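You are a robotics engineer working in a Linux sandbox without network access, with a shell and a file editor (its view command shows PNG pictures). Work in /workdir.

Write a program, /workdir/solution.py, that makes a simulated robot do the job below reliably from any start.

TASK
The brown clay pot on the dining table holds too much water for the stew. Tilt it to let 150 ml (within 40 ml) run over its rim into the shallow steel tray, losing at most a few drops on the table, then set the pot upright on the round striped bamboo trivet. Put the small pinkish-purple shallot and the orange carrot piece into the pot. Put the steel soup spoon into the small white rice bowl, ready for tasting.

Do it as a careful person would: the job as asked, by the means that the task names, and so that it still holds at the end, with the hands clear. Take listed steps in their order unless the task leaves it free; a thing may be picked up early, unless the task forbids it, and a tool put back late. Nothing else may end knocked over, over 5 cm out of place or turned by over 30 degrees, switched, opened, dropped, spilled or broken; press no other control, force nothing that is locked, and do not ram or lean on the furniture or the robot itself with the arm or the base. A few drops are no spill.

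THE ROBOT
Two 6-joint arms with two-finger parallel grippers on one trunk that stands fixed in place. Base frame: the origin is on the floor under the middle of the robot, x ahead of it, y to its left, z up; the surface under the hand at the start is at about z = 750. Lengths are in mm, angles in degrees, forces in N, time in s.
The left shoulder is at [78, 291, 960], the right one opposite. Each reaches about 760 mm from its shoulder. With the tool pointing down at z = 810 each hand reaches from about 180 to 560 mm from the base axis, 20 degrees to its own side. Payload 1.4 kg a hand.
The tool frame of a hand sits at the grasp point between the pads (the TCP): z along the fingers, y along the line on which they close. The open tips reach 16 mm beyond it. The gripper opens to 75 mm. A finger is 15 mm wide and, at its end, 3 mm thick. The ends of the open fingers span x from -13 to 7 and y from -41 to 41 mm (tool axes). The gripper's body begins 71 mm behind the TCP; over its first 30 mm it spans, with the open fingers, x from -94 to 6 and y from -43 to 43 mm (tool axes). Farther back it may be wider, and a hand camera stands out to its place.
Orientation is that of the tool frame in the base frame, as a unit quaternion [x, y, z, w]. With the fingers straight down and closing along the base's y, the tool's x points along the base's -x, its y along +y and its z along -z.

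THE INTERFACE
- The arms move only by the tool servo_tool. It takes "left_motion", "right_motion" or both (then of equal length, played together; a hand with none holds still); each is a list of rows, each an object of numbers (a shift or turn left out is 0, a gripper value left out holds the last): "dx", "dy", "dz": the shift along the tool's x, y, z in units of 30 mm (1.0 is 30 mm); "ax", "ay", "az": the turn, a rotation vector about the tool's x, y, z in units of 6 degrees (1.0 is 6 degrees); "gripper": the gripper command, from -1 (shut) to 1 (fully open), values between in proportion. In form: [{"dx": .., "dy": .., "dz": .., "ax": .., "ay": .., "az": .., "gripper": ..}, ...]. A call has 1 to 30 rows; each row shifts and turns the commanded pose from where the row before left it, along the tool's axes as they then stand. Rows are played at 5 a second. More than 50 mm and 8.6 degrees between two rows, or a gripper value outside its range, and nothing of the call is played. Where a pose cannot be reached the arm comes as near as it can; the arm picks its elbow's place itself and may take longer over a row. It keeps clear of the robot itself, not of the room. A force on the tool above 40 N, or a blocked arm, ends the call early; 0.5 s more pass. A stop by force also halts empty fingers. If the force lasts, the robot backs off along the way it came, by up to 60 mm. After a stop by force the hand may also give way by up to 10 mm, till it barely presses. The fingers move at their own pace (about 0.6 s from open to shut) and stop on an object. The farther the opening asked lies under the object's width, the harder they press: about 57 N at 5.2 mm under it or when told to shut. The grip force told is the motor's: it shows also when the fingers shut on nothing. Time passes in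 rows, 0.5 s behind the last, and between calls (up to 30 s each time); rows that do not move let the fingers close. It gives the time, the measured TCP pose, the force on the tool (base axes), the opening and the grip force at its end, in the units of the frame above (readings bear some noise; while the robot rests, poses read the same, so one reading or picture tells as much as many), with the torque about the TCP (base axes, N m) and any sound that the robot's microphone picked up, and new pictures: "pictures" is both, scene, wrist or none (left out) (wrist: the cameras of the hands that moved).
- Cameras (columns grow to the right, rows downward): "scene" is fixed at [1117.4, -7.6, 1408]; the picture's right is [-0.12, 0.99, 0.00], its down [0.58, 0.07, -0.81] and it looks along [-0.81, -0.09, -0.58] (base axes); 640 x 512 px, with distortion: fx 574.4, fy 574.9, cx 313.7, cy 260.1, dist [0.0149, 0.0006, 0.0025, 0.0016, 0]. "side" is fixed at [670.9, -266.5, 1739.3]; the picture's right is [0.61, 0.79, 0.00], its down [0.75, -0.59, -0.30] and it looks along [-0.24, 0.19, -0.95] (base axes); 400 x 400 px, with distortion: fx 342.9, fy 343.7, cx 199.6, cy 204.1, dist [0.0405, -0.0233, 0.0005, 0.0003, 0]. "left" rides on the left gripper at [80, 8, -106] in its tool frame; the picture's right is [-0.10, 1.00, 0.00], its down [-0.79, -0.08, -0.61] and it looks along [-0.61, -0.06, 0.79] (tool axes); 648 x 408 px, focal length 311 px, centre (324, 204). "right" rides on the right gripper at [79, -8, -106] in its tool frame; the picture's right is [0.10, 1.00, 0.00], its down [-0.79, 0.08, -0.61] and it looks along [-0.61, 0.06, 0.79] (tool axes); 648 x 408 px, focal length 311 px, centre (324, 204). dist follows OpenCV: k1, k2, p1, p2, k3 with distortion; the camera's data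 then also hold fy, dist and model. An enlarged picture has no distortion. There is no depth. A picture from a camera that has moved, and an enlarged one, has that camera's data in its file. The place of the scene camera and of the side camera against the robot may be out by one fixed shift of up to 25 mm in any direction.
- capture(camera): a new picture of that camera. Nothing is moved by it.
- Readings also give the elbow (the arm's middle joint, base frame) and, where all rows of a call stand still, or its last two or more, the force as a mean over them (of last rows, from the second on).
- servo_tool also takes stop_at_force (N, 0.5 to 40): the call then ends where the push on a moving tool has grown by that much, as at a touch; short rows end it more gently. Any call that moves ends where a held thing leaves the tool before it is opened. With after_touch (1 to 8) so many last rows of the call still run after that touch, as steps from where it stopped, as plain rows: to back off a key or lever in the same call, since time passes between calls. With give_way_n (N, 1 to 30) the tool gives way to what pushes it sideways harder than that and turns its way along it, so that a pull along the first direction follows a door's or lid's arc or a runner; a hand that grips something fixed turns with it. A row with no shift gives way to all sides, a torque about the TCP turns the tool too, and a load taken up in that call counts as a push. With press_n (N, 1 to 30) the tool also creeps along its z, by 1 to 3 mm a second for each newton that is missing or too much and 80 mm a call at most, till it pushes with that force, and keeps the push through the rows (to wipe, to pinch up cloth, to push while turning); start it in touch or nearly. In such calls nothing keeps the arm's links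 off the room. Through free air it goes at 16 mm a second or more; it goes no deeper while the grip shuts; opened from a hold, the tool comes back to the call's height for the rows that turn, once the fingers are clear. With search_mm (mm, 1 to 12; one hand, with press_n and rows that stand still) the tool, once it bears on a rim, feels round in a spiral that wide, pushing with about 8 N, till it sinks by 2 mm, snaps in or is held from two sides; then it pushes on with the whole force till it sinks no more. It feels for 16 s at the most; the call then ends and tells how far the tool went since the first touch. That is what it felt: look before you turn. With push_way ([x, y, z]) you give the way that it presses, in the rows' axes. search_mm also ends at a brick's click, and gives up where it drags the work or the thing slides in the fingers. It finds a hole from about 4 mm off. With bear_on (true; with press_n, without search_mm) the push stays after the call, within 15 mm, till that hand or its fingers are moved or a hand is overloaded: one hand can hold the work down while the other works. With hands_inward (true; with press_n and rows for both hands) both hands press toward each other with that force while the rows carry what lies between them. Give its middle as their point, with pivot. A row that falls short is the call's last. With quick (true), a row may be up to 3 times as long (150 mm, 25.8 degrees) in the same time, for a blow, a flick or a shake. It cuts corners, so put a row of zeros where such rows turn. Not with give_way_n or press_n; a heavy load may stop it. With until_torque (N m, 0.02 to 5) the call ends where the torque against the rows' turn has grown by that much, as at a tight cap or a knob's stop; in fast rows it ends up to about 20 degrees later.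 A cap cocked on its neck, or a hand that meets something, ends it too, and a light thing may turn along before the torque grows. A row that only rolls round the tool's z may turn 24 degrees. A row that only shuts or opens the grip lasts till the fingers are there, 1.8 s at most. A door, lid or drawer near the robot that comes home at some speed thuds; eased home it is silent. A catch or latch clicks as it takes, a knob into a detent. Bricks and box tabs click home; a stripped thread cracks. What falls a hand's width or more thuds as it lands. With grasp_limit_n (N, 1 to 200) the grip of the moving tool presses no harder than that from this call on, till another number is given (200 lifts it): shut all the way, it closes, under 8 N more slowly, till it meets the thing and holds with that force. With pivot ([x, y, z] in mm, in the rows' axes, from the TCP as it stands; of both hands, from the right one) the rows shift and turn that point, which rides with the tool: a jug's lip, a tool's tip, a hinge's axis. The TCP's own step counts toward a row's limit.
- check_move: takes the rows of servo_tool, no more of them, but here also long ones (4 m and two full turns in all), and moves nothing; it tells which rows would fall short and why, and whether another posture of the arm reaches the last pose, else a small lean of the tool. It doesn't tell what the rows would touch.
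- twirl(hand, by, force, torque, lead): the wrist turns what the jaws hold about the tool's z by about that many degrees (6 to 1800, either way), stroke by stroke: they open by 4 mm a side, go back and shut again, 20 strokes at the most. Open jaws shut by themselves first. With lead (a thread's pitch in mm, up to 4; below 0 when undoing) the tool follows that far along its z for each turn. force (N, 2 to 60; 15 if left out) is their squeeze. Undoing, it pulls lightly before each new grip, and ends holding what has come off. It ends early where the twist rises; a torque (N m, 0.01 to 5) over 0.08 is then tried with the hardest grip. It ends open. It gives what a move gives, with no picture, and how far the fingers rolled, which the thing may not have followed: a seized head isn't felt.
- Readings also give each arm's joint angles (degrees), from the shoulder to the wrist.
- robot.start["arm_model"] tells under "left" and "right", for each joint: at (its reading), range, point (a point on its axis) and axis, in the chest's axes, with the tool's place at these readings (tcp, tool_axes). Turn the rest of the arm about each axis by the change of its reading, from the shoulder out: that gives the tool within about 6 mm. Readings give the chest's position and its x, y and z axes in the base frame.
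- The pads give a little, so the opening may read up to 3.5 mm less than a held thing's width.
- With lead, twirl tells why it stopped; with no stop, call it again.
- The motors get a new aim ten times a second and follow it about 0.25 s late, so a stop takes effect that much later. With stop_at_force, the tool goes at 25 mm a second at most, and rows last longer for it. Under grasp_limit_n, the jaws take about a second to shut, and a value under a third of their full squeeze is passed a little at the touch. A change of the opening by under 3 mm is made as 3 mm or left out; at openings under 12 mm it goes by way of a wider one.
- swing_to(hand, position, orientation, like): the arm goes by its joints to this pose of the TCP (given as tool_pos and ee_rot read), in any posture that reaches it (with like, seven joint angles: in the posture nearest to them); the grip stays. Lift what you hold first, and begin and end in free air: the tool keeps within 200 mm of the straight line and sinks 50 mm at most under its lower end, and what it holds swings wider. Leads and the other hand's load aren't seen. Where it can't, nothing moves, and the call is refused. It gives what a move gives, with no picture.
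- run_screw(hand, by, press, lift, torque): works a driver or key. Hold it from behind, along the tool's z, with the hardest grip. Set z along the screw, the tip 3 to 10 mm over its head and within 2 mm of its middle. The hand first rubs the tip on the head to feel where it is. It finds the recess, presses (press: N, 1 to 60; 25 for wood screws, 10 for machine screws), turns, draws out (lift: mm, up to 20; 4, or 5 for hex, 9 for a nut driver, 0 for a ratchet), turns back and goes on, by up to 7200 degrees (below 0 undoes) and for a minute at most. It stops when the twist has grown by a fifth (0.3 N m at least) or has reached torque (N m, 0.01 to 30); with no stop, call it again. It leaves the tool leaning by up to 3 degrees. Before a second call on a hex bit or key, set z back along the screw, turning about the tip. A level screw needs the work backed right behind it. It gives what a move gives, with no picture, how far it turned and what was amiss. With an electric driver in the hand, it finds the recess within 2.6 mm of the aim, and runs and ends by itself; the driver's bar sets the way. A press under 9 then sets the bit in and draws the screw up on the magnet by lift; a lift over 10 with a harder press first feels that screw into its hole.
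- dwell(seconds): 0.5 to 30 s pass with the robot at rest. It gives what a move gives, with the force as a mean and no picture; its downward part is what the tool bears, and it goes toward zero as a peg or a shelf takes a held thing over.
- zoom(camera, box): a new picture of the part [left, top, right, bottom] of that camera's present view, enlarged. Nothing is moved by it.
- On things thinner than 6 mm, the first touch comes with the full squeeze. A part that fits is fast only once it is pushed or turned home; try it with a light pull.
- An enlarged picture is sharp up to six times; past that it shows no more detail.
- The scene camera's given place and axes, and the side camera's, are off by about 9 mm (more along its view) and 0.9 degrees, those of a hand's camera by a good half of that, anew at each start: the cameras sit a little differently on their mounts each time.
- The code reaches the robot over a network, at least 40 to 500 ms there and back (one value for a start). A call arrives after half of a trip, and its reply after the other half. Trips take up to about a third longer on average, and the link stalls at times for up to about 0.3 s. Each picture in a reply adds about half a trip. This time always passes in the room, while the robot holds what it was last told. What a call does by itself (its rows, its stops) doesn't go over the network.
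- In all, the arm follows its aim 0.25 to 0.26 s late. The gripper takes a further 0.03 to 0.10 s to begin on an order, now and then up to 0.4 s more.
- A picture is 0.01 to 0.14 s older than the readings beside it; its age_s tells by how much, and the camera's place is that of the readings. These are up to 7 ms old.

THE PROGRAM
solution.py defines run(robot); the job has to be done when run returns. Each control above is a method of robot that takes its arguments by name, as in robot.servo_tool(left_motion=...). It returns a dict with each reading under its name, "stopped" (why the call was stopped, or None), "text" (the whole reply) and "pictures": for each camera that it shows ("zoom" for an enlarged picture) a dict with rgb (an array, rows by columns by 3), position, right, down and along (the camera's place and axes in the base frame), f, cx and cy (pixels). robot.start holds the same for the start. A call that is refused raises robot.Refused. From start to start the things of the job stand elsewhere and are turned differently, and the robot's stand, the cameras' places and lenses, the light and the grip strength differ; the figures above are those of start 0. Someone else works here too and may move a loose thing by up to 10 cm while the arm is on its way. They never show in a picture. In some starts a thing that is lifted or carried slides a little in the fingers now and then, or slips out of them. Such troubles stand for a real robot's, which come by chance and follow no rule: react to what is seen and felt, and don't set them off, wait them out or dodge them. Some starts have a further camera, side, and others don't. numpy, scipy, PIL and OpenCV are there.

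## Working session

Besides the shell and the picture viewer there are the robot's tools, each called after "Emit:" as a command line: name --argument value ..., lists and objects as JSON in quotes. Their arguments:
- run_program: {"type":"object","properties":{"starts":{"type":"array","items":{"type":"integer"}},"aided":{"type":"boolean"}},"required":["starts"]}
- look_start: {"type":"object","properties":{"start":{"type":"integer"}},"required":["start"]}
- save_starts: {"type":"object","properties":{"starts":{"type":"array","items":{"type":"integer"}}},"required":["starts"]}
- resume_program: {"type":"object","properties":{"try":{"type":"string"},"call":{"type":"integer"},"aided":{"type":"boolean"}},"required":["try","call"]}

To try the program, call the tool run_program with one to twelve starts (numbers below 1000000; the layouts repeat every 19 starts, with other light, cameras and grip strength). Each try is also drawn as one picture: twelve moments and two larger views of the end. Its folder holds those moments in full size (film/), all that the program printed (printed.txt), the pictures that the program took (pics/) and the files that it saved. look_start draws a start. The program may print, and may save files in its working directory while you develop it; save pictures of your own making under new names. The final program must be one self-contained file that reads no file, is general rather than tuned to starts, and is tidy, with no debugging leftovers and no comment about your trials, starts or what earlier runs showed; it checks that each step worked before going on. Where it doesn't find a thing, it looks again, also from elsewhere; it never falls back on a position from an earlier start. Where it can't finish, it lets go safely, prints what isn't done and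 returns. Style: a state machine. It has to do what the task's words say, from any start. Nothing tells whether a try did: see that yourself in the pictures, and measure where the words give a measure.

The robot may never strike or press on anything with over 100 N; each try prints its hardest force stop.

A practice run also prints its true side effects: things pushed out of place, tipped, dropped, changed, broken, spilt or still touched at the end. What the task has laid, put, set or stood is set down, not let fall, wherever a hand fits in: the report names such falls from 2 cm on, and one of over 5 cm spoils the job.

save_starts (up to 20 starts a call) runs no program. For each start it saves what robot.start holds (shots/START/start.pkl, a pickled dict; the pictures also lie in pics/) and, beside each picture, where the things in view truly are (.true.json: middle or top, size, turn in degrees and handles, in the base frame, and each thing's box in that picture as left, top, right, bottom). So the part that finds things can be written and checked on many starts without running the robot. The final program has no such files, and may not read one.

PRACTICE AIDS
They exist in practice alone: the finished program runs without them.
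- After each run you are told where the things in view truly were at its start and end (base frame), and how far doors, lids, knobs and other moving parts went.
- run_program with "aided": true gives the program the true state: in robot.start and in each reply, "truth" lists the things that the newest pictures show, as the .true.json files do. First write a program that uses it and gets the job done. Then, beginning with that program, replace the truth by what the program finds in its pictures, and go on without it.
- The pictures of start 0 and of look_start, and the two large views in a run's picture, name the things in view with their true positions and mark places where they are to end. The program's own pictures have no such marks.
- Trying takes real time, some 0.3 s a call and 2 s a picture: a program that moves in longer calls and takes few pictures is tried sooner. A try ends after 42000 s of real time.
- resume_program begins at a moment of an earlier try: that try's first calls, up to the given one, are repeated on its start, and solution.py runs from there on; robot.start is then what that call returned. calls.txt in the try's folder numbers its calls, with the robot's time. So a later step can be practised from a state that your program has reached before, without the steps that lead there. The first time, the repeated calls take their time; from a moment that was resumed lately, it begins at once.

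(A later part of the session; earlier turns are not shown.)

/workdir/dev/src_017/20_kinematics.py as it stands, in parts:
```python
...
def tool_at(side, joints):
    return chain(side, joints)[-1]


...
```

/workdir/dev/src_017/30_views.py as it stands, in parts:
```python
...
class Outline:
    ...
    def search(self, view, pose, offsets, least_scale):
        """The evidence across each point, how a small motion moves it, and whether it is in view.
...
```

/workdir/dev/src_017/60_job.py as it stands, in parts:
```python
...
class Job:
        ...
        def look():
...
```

View /workdir/view/a.png

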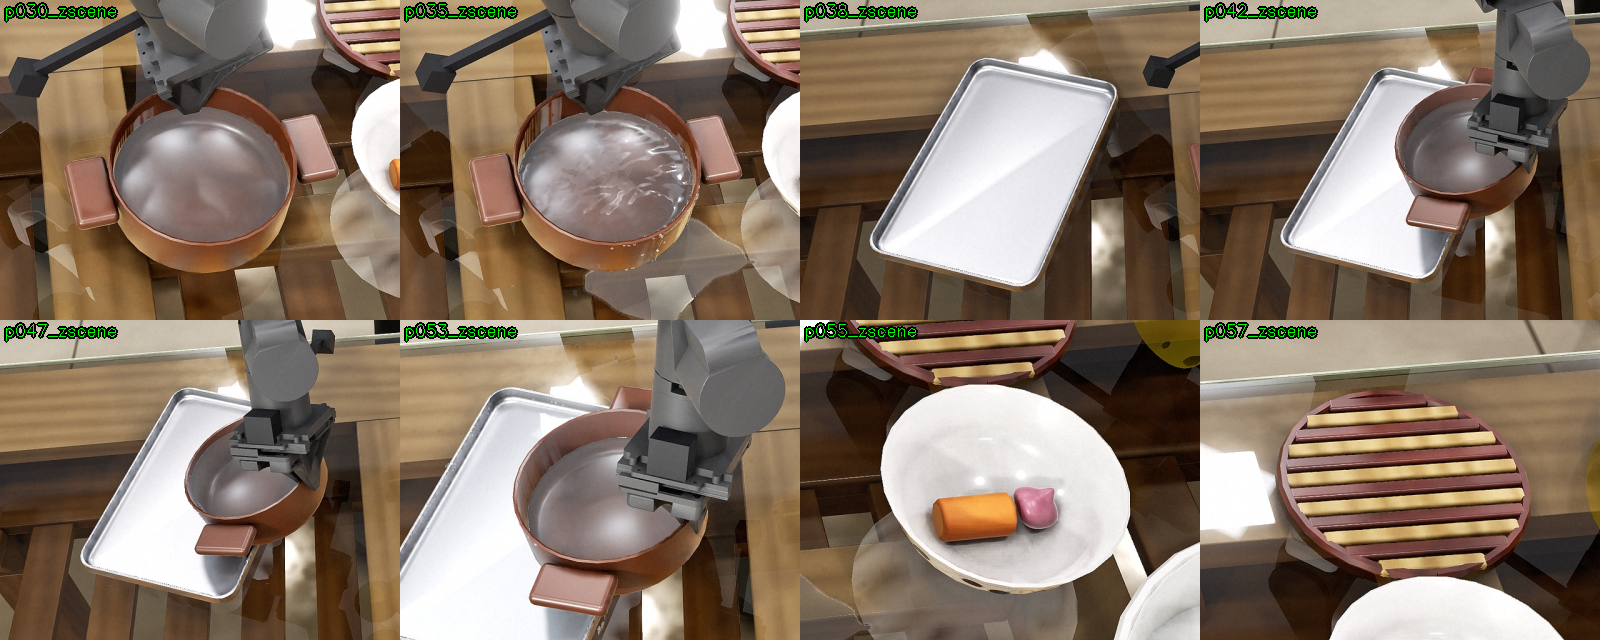

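```bash
cd /workdir; L(){ grep -v -e truth -e '^left' -e '^ri' -e '^r$' runs/$1/log.txt | cut -c1-150; }; for r in 017_start457 017_start471; do echo == $r; L $r | sed -n '/STATE take_spoon/,/STATE lay_spoon/p' | grep -v -e 'zoomed.* 0\.[0-6][0-9]$'; done
```

```text
== 017_start457
120.9 #95 STATE take_spoon
120.9 #97 zoomed scene spoon [290.9  68.9 759.7] -36.40 0.66 0.98
127.2 #98    . left [282.9 100.3 846.7] F [-0.6  0.6  1.4] w 35.40 0.10 
127.2 #98 moved left 22 short [ 0.  -0.1 -0.3 -0.1  0.3 -0. ] miss [ 2.3 -0.7  1.3] q [ 37.  18. 115.  42.  82.   1.]
127.2 #99 look spoon [300.1  53.7 761.6] 1.00 0.78
129.7 #100    . left [296.   72.6 786.1] F [1.2 0.5 2. ] w 35.40 0.10 
129.7 #100 moved left 8 short [-0.2 -0.2  0.3 -0.5 -0.1  0. ] miss [ 0.5  0.3 -0. ] q [ 40.  31. 112.  32.  83.   2.]
131.4 #101    . left [295.4  70.5 768.2] F [-1.9  3.2  6. ] w 35.40 0.10 
131.4 #101 moved left 5 short [-0.   0.8 -0.3 -0.7 -0.2 -0. ] miss [ 1.7 -1.8 -3.7] q [ 40.  33. 113.  28.  83.   3.]
133.7 #102    . left [297.2  70.4 765.8] F [-0.6  1.4  3.8] w 0.00 19.50 
133.7 #102 closed 0.00
133.7 #102 TROUBLE the fingers have missed the spoon
133.7 #102 STATE recover
134.7 #103    . left [289.1  59.6 768.7] F [-3.  -0.9  3.7] w 33.80 0.00 
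136.6 #104    . left [288.3  77.1 852.2] F [-1.4 -0.6 -1.9] w 33.90 0.00 
136.6 #104 moved left 6 short [-0.1  0.3 -0.2  0.4  0.2 -0.1] miss [ 0.4  1.4 -0.8] q [ 39.  20. 110.  43.  80.   2.]
136.6 #104 STATE take_spoon
136.6 #106 zoomed scene spoon [285.9 126.7 759.7] -33.42 0.71 1.00
138.7 #107    . left [284.9 139.1 851.1] F [ 1.9 -1.8  0.5] w 33.90 0.00 
138.7 #107 moved left 3 short [ 0.3 -0.2  0.1  0.3 -0.3  0.1] miss [-2.4 -1.   0.8] q [ 36.  20. 112.  51.  91.   2.]
138.7 #108 look spoon [296.7 114.5 761.3] 1.00 0.84
141.1 #109    . left [292.  126.4 789.5] F [1.3 1.6 2. ] w 33.90 0.10 
141.1 #109 moved left 7 short [-0.1  0.3 -0.3  0.   0.1 -0.1] miss [ 1.3 -0.1 -0.6] q [ 37.  30. 113.  40.  90.   3.]
142.8 #110    . left [291.6 127.2 766.8] F [ 0.7 -0.1  2.4] w 33.90 0.10 
142.8 #110 moved left 5 short [ 0.   0.3 -0.6  0.3  0.1 -0.1] miss [ 1.6 -0.9  0.1] q [ 36.  33. 115.  35.  90.   3.]
144.7 #111    . left [291.2 127.2 766.7] F [-0.7  0.4  1.8] w 10.20 26.50 
144.7 #111 closed 10.20
146.5 #112    . left [291.9 127.9 850.4] F [-1.9  0.3 -2. ] w 10.20 26.80 
146.5 #112 moved left 6 short [ 0.1 -0.2 -0.   0.1 -0.1 -0. ] miss [-0.2 -0.6  1.3] q [ 36.  23. 108.  52.  90.   3.]
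146.5 #112 STATE lay_spoon
== 017_start471
108.2 #94 STATE take_spoon
108.2 #96 zoomed scene spoon [250.1 -46.  759.8] -32.98 0.71 0.96
112.4 #97    . left [239.9 501.8 996.9] F [-0.5 -0.6 -1.9] w 44.30 0.00 
112.4 #97 moved left 15 short [ 0.1  0.   0.2 -0.3  0.1  0.2] miss [ 0.7  0.2 -1. ] q [-49.   2.  98.  72.  89.   2.]
116.8 #98    . right [261.8 -48.  854. ] F [-2.6 -1.4  1.9] w 34.00 0.10 
116.8 #98 moved right 19 short [ 0.3  0.4 -0.4  0.6  0.  -0.3] miss [-1.6  0.3 -0.3] q [ 36.  21. 114.  46.  74.  71.]
116.8 #99 look spoon [248.3 -55.4 755.8] 1.00 0.72
118.5 #100    . right [243.6 -46.2 793.7] F [-0.8 -2.   2. ] w 34.00 0.00 
118.5 #100 moved right 5 short [-0.1 -0.1  0.5 -0.7 -0.1 -0.2] miss [-0.1 -0.7 -0.9] q [ 38.  28. 120.  33.  74.  70.]
120.1 #101    . right [238.2 -42.6 771.8] F [ 0.9 -0.7  1.6] w 34.00 0.00 
120.1 #101 moved right 5 short [-0.2  0.1 -0.1  0.2 -0.1 -0.1] miss [-0.1 -0.9  0.1] q [ 39.  31. 122.  28.  74.  72.]
122.1 #102    . right [236.8 -42.5 771. ] F [ 0.1 -0.5  1.2] w 10.10 30.80 
122.1 #102 closed 10.10
123.8 #103    . right [256.8 -55.7 852.6] F [-3.7 -0.2 -2.5] w 10.10 30.30 
123.8 #103 moved right 6 short [-0.1  0.1  0.  -0.1 -0.1  0.3] miss [ 0.6  0.  -0.3] q [ 36.  21. 115.  47.  74.  67.]
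123.8 #103 STATE lay_spoon
147.1 #111 STATE take_spoon
147.1 #113 zoomed scene spoon [489.4 -37.2 759.9] 138.93 0.66 0.87
153.0 #114    . right [473.4 -13.7 856.9] F [-6.9 -5.3 -1. ] w 34.00 0.10 
153.0 #114 moved right 24 short [0.2 0.1 0.1 0.7 0.2 0.3] miss [-3.6 -0.9 -1.4] q [ 34.  50.  60.  61. 103.  77.]
153.0 #115 look spoon [487.1 -40.8 759.2] 1.00 0.66
154.8 #116    . right [479.9 -27.5 795.5] F [-0.4  0.6  2.6] w 34.00 0.20 
154.8 #116 moved right 5 short [-0.3 -0.1  0.4 -0.4 -0.2 -0.3] miss [ 0.5 -1.6 -1.2] q [ 33.  54.  67.  50. 103.  74.]
156.5 #117    . right [484.  -33.  773.6] F [-1.2 -0.7  1.5] w 34.00 0.00 
156.5 #117 moved right 6 short [-0.   0.2 -0.2 -0.   0.2  0.3] miss [ 1.   0.1 -0.5] q [ 32.  56.  68.  47. 103.  73.]
158.5 #118    . right [482.3 -34.5 771. ] F [-5.4 -3.3  1.3] w 0.60 0.40 
158.5 #118 closed 0.60
158.5 #118 TROUBLE the fingers have missed the spoon
158.5 #118 STATE recover
159.4 #119    . right [482.5 -34.3 771.4] F [-6.5 -3.6  1.1] w 33.60 0.00 
161.2 #120    . right [464.7 -21.1 849.9] F [ 5.2  3.5 -2.1] w 33.60 0.10 
161.2 #120 moved right 6 short [ 0.1 -0.1 -0.6  0.6  0.1  0.3] miss [0.8 1.2 3.6] q [ 34.  49.  63.  60. 103.  75.]
161.2 #120 STATE take_spoon
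161.2 #122 zoomed scene spoon [486.  -96.6 759.9] 141.53 0.68 0.93
163.0 #123    . right [467.  -76.3 852.5] F [ 6.6  4.2 -0.6] w 33.60 0.00 
163.0 #123 moved right 3 short [-0.  -0.6  0.5 -0.4 -0.1 -0.1] miss [0.1 0.3 2.5] q [ 28.  41.  76.  52. 103.  68.]
163.0 #124 look spoon [ 487.  -103.6  759.7] 1.00 0.70
164.7 #125    . right [481.3 -92.7 797.7] F [-4.8 -2.6  2.2] w 33.60 0.10 
164.7 #125 moved right 5 short [-0.   0.6 -0.3  0.1  0.3  0.1] miss [ 0.3 -1.  -3.2] q [ 26.  46.  82.  41. 102.  64.]
166.4 #126    . right [486.7 -97.6 775.3] F [-1.7 -0.8  2. ] w 33.60 0.00 
166.4 #126 moved right 6 short [ 0.   0.4 -0.3  0.1 -0.1  0. ] miss [-0.4  0.3 -2. ] q [ 25.  49.  82.  37. 102.  64.]
168.2 #127    . right [486.6 -98.3 772.7] F [-1.8 -1.   1. ] w 9.90 32.10 
168.2 #127 closed 9.90
170.0 #128    . right [465.8 -85.1 852.4] F [ 0.5 -0.6 -2.3] w 9.90 31.90 
170.0 #128 moved right 6 short [-0.1  0.  -0.5  0.1 -0.3 -0.3] miss [2.  0.9 2.1] q [ 28.  40.  80.  50. 103.  67.]
170.0 #128 STATE lay_spoon
```

```bash
cd /workdir/dev; cat > t53.py <<'EOF'
from lib import *
import re
# all spoon grips: sway, lean, contact height, result
for d in sorted(glob.glob('/workdir/runs/01[457]_*')):
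    L=open(d+'/log.txt').read().split('\n'); st=''
    for i,l in enumerate(L):
        m=re.match(r'\S+ #(\d+) (.*)',l)
        if not m: continue
        t=m.group(2)
        if t.startswith('STATE'): st=t[6:]
        if st=='take_spoon' and t.startswith('look spoon'): look=np.array(re.search(r'\[(.*?)\]',t).group(1).split(),float); nl=int(m.group(1))
        if st=='take_spoon' and t.startswith('closed'):
            mv=[re.match(r'\S+ #\d+ moved (\w+) (\d+) short \[(.*?)\] miss \[(.*?)\] q \[(.*?)\]',x) for x in L[i-6:i]]; mv=[x for x in mv if x][-1]
            pos=[np.array(re.search(r'\[(.*?)\]',x).group(1).split(),float) for x in L[i-4:i] if '   . ' in x]
            F=[np.array(re.search(r'F \[(.*?)\]',x).group(1).split(),float) for x in L[i-4:i] if '   . ' in x]
            side=mv.group(1); q=np.array(mv.group(5).split(),float); H=tool_at(side,q)
            print(d[-12:],side[0],'look',look.round(),'lean %.0f sway %.0f'%(np.degrees(np.arcsin(-H[2,0])),np.degrees(np.arcsin(H[2,1]))),'miss',mv.group(4),'Fz',F[-2][2],'moved on closing',(pos[-1]-pos[-2]).round(1),t)
EOF
python3 t53.py
```

```text
014_start418 l look [363. -63. 766.] lean 7 sway 1 miss  1.1 -1.3 -3.4 Fz 2.1 moved on closing [ 0.7 -3.   0.3] closed 10.10
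014_start419 l look [298.  52. 762.] lean 5 sway 1 miss  0.5 -0.9 -0.7 Fz 4.7 moved on closing [ 0.  -1.1  0. ] closed 10.20
014_start419 l look [271.  67. 764.] lean 3 sway -8 miss  1.7 -3.1 -2.8 Fz 5.8 moved on closing [ 2.7 -0.8 -1.1] closed 10.20
014_start422 l look [304. -50. 765.] lean 10 sway -2 miss  0.6 -1.4 -3.7 Fz 4.0 moved on closing [ 2.3 -2.5 -0.5] closed 10.30
014_start426 l look [ 248. -207.  770.] lean 17 sway -7 miss  -3.   -0.1 -12.8 Fz 2.9 moved on closing [ 1.2 -6.3  0.1] closed 10.20
014_start427 l look [293.  48. 762.] lean -0 sway 2 miss  0.2 -2.2 -0.6 Fz 3.7 moved on closing [ 1.1 -0.8  0. ] closed 10.20
014_start428 l look [294.  41. 764.] lean 10 sway 1 miss  2.  -2.5 -1.5 Fz 5.3 moved on closing [ 2.6 -3.1 -0.1] closed 10.00
014_start430 l look [305.  53. 763.] lean 5 sway -7 miss  1.3 -1.6 -3.5 Fz 3.6 moved on closing [ 2.3 -1.4 -1.3] closed 10.30
014_start431 l look [298.   4. 760.] lean 3 sway -1 miss  2.  -0.8 -1.  Fz 4.1 moved on closing [-0.1 -0.6  0.3] closed 10.20
014_start433 r look [250. -57. 759.] lean 31 sway -4 miss -0.4 -0.7 -0.5 Fz 2.8 moved on closing [-2.  -1.8 -0.3] closed 10.00
014_start435 l look [302.  28. 762.] lean 2 sway -3 miss  3.2 -1.5  0.6 Fz 3.1 moved on closing [-0.5  1.3 -0.6] closed 10.10
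014_start436 l look [308.   1. 762.] lean -1 sway -2 miss -0.2 -0.9 -0.6 Fz 2.8 moved on closing [ 0.2 -0.5 -0.1] closed 10.30
015_start427 l look [294.  47. 762.] lean -0 sway 2 miss  0.2 -0.9 -0.8 Fz 2.3 moved on closing [ 1.  -0.3  0. ] closed 10.20
015_start429 l look [360.  38. 766.] lean 15 sway 7 miss -0.7  1.5 -5.8 Fz 5.5 moved on closing [ 1.9 -2.5 -1.1] closed 10.10
015_start433 r look [249. -57. 759.] lean -15 sway 4 miss  0.2  0.9 -0.1 Fz 3.6 moved on closing [-1.9 -1.6 -0.3] closed 10.20
015_start433 r look [250. -57. 760.] lean -16 sway 4 miss  0.8 -0.1 -0.7 Fz 4.4 moved on closing [-2.3 -2.5 -0.7] closed 10.20
015_start433 l look [488.  -5. 764.] lean 13 sway -3 miss  3.7 -2.1 -4.5 Fz 2.9 moved on closing [ 7.6 -0.8  0. ] closed 9.90
015_start437 l look [364. -64. 764.] lean 8 sway 1 miss -1.6  1.2 -3.5 Fz 2.9 moved on closing [ 0.5 -1.6  0.1] closed 10.00
015_start439 l look [374.  75. 763.] lean -0 sway 1 miss -0.7  0.3 -1.9 Fz 3.2 moved on closing [0.1 0.6 0. ] closed 10.10
015_start440 l look [397.   7. 759.] lean 7 sway -6 miss -2.2  1.6 -3.1 Fz 1.4 moved on closing [ 1.1 -0.4 -1.5] closed 10.10
015_start442 r look [ 226. -126.  758.] lean -16 sway -10 miss -0.2  0.7 -1.1 Fz 3.6 moved on closing [-1.6  0.8 -1.2] closed 10.40
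015_start442 l look [441. -15. 766.] lean 8 sway -2 miss -4.9  3.3 -5.3 Fz 2.7 moved on closing [ 0.1  0.4 -0.5] closed 10.20
015_start444 r look [ 381. -183.  760.] lean 9 sway -2 miss -0.6 -0.4 -0.2 Fz 0.8 moved on closing [ 0.  -0.2  0. ] closed 10.10
015_start444 l look [455.  -0. 763.] lean 9 sway -2 miss  1.7  0.6 -2.3 Fz 3.0 moved on closing [ 1.7 -2.   0.2] closed 10.10
015_start445 l look [ 249. -205.  773.] lean 18 sway -8 miss  -2.4  -0.2 -12.  Fz 3.6 moved on closing [ 3.  -3.5 -0.6] closed 10.40
015_start449 l look [303.  58. 762.] lean -2 sway 1 miss  1.2 -1.3 -2.6 Fz 4.8 moved on closing [-0.2 -1.9 -0.3] closed 10.10
015_start451 l look [232. -27. 769.] lean -1 sway -7 miss -0.9  0.4 -7.  Fz 5.1 moved on closing [ 1.5 -1.4 -1.1] closed 10.20
017_start456 l look [364. -64. 764.] lean 9 sway 1 miss -1.9  1.5 -3.9 Fz 3.5 moved on closing [-0.4 -0.6  0. ] closed 10.10
017_start457 l look [300.  54. 762.] lean 6 sway -7 miss  1.7 -1.8 -3.7 Fz 6.0 moved on closing [ 1.8 -0.1 -2.4] closed 0.00
017_start457 l look [297. 114. 761.] lean -3 sway 0 miss  1.6 -0.9  0.1 Fz 2.4 moved on closing [-0.4  0.  -0.1] closed 10.20
017_start458 l look [378.  76. 762.] lean 0 sway 0 miss  1.  -1.2 -1.8 Fz 4.8 moved on closing [1.8 0.8 0. ] closed 10.10
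017_start459 l look [392.  10. 764.] lean 6 sway -4 miss  0.9 -1.  -1.7 Fz 3.2 moved on closing [-4.1 -1.3 -0.3] closed 10.10
017_start461 r look [ 226. -126.  758.] lean -15 sway -10 miss -1.8 -0.9 -0.8 Fz 3.6 moved on closing [ 0.1  2.5 -0.9] closed 10.30
017_start461 l look [439. -15. 766.] lean 7 sway -0 miss -4.4  2.2 -5.  Fz 1.2 moved on closing [-0.3 -1.2 -0.7] closed 10.10
017_start462 r look [230. -36. 755.] lean 18 sway 24 miss -1.9  1.8 -6.  Fz 9.0 moved on closing [-4.2  3.7 -6.2] closed 0.00
017_start462 r look [199. -24. 756.] lean -7 sway 25 miss -3.3  0.6 -6.4 Fz 7.4 moved on closing [-5.4  2.6 -5.3] closed 0.00
017_start463 l look [ 386. -189.  768.] lean 30 sway 16 miss  -5.5  -5.5 -13.2 Fz 5.1 moved on closing [  2.5 -14.5   0. ] closed 10.10
017_start464 l look [ 249. -204.  772.] lean 16 sway -8 miss  -2.2  -4.6 -12.2 Fz 5.0 moved on closing [  1.2 -10.2   0. ] closed 10.00
017_start467 l look [361.  38. 762.] lean 8 sway -1 miss  1.6  0.2 -0.9 Fz 2.8 moved on closing [0.2 0.2 0. ] closed 10.30
017_start470 l look [235. -32. 768.] lean -1 sway -9 miss -0.4 -0.4 -8.2 Fz 6.6 moved on closing [ 1.8 -1.2 -1.6] closed 10.40
017_start471 r look [248. -55. 756.] lean -16 sway 4 miss -0.1 -0.9  0.1 Fz 1.6 moved on closing [-1.4  0.1 -0.8] closed 10.10
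017_start471 r look [487. -41. 759.] lean 15 sway 5 miss  1.   0.1 -0.5 Fz 1.5 moved on closing [-1.7 -1.5 -2.6] closed 0.60
017_start471 r look [ 487. -104.  760.] lean 16 sway 6 miss -0.4  0.3 -2.  Fz 2.0 moved on closing [-0.1 -0.7 -2.6] closed 9.90
017_start472 l look [335. -27. 766.] lean -2 sway -1 miss  0.2 -0.1 -3.4 Fz 3.1 moved on closing [-2.  -0.3  0. ] closed 10.10
```

```bash
cd /workdir; L(){ grep -v -e truth -e '^left' -e '^ri' -e '^r$' runs/$1/log.txt | cut -c1-150; }; L 017_start471 | sed -n '/^123.8 #103 STATE lay_spoon/,/^147.1 #111 STATE/p;/^170.0 #128 STATE/,$p'; cat dev/t50.py
```

```text
123.8 #103 STATE lay_spoon
123.8 #103 STATE pass_spoon
131.1 #104    . right [462.4 -24.3 856.9] F [-4.1 -4.4  0.1] w 10.10 30.50 
132.3 #105    . right [467.  -18.8 855.1] F [-3.6 -5.2  0. ] w 10.10 30.80 
132.3 #105 moved right 33 short [-0.1  0.1  0.2  0.2  0.2  0. ] miss [-0.5 -2.1 -1.1] q [ 44.  48.  70.  56. 104. -94.]
134.4 #106    . right [485.5 -35.8 795.8] F [-1.  -0.1  2.3] w 10.10 30.50 
134.4 #106 moved right 8 short [-0.1 -0.1  0.5 -0.5 -0.2 -0.2] miss [-0.1 -0.4 -1.2] q [ 42.  53.  74.  46. 105. -97.]
136.0 #107    . right [484.6 -35.7 772.3] F [-3.4 -2.2  4.3] w 10.10 30.50 
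136.0 #107 moved right 5 short [-0.1  0.1 -0.3  0.2  0.   0. ] miss [ 0.9 -0.4  0.3] q [ 42.  55.  76.  42. 105. -97.]
137.0 #108    . right [485.6 -35.4 771.9] F [-3.2 -2.   1.1] w 34.00 0.00 
138.7 #109    . right [466.3 -21.3 851. ] F [ 5.2  5.4 -3.1] w 34.00 0.10 
138.7 #109 moved right 6 short [ 0.1 -0.2 -0.   0.   0.2 -0.2] miss [0.4 0.7 2.3] q [ 44.  48.  71.  56. 104. -94.]
145.3 #110    . right [ 259.7 -514.  1000.5] F [ 3.5 -2.6  2.1] w 34.00 0.10 
147.1 #111    . right [ 229.5 -519.7 1002.4] F [ 0.9  0.1 -0.6] w 34.00 0.00 
147.1 #111 moved right 36 short [-0.2  0.3 -0.4 -0.2  0.  -0.1] miss [ 0.7 -2.8  0.7] q [-53.  -2. 101.  67.  88.  -1.]
147.1 #111 STATE take_spoon
170.0 #128 STATE lay_spoon
174.2 #129    . right [434.7 170.7 898.6] F [-2.8 -6.2  0.7] w 9.90 32.10 
174.2 #129 moved right 18 short [ 0.2  0.5 -0.  -0.6  0.1 -0.2] miss [-0.3  2.4 -3.1] q [51. 45. 72. 15. 90.  3.]
174.2 #130 look rice bowl [470.2 193.  810.9] 0.93 0.60
174.2 #130 align right [-0.4 -0.2 -2.1] 0.40
178.5 #131    . right [471.7 219.5 831.5] F [ 3.6  5.2 -1.1] w 9.90 32.90 
178.5 #131 moved right 18 short [-0.1 -1.2  0.3 -0.1 -0.2  0.3] miss [ 1.1  1.7 11.8] q [51. 68. 43. 21. 90.  3.]
180.2 #132    . right [434.4 170.7 899.1] F [3.9 6.2 0. ] w 9.90 32.30 
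180.2 #132 moved right 6 short [ 0.  -0.1  0.4 -0.5  0.2  0.2] miss [ 0.3  0.  -0.6] q [51. 45. 71. 16. 89.  3.]
180.2 #132 TROUBLE something is in the hand's way
180.2 #132 STATE recover
181.0 #133    . right [434.4 170.7 899. ] F [ 4.4  5.2 -0.5] w 9.90 31.50 
181.0 #133 STATE lay_spoon
182.0 #134    . right [436.6 176.8 900.9] F [4.6 2.7 2.9] w 9.90 32.20 
182.0 #134 moved right 2 short [ 0.1  0.6  0.1  0.3 -0.1 -0.4] miss [-2.1 -1.3 -7.2] q [51. 45. 72. 14. 90.  4.]
182.0 #135 look rice bowl [469.6 190.1 813.4] 0.85 0.50
182.0 #135 align right [-0.1 -0.2  0.4] 0.10
186.0 #136    . right [472.6 219.1 845.6] F [4.9 6.  1.7] w 9.90 31.80 
186.0 #136 moved right 16 short [ 0.1  0.6 -1.1  0.8  0.1  0.2] miss [-0.4  0.3 -1.6] q [51. 65. 46. 19. 90.  3.]
187.8 #137    . right [472.2 221.1 826.4] F [-0.1  0.   2.2] w 9.90 32.60 
187.8 #137 moved right 6 short [-0.1  0.6 -0.4  0.5  0.1 -0.1] miss [-0.  -1.6 -4.3] q [51. 67. 48. 16. 90.  3.]
188.7 #138    . right [472.  220.9 825.2] F [-1.6 -2.1  1.7] w 33.80 0.10 
190.5 #139    . right [431.4 175.4 892.4] F [ 5.1  7.5 -1. ] w 33.80 0.10 
190.5 #139 moved right 6 short [-0.3 -0.4  0.1 -0.3 -0.4 -0.4] miss [ 2.2 -0.2  4.4] q [52. 45. 73. 13. 90.  4.]
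190.5 #139 STATE check_spoon
190.5 #140 look rice bowl [470.4 189.5 814.3] 0.90 0.65
190.5 #140 align right [-0.1  0.1  1.3] 0.10
190.5 #140 spoon in bowl 0.64 0.91
190.5 #140 STATE review
197.3 #141    . right [ 253.7 -523.   999.2] F [ 3.1 -2.5  1.9] w 33.80 0.00 
198.7 #142    . right [ 230.1 -525.7 1002.6] F [ 2.5 -1.8  1.9] w 33.80 0.00 
198.7 #142 moved right 34 short [-0.   0.1  0.2  0.4  0.3  0.5] miss [-1.8  1.4 -1.1] q [-54.  -2. 101.  66.  88.  -2.]
198.7 #144 zoomed scene pot [254.3 150.1 817.8] -0.00 0.77 1.00
from lib import *
class R: pass
r=R(); r.start=load(6); T=truth(6)
arms=[Arm(r,sd) for sd in ('right','left')]
th={k:true_pose(T[n],k) for n,k in KINDS.items()}; th[POT]=on_trivet(th[TRIVET])[4]; sp=th.pop(SPOON); print(place(sp),yaw_of(sp))
for arm in arms:
  out=[]
  for x in (-6,10,-22):
    G,le,sw=downward((x,0,-5),(-2,0,10.5),(0,180),leans=(-30,-23,-16,-8,0,8,15,22,30,38),sways=(-24,-16,-8,0,8,16,24))
    for k,(g,l,s) in enumerate(zip(G,le,sw)):
        h=sp@g
        q=arm.readings_for(h); gap=(off_shelf(spread_out(h,KEPT_CLEAR))-KEPT_CLEAR[:,3])
        out.append((min(arm.leeway(h),arm.leeway(backed(h))),x,k*2//len(G),l,s,round(float(arm.leeway(h))),round(float(arm.leeway(backed(h)))),round(float(clearance(h,HAND_BODY,th))),round(float(clearance(h,finger_body(34),{}))),q.round(),gap.round()))
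  for lim in (8,16,24):
    print(arm.side,'sway<=',lim)
    for o in sorted([o for o in out if abs(o[4])<=lim],key=lambda o:-min(o[0],o[7]))[:4]: print('   ',*o[1:])
```

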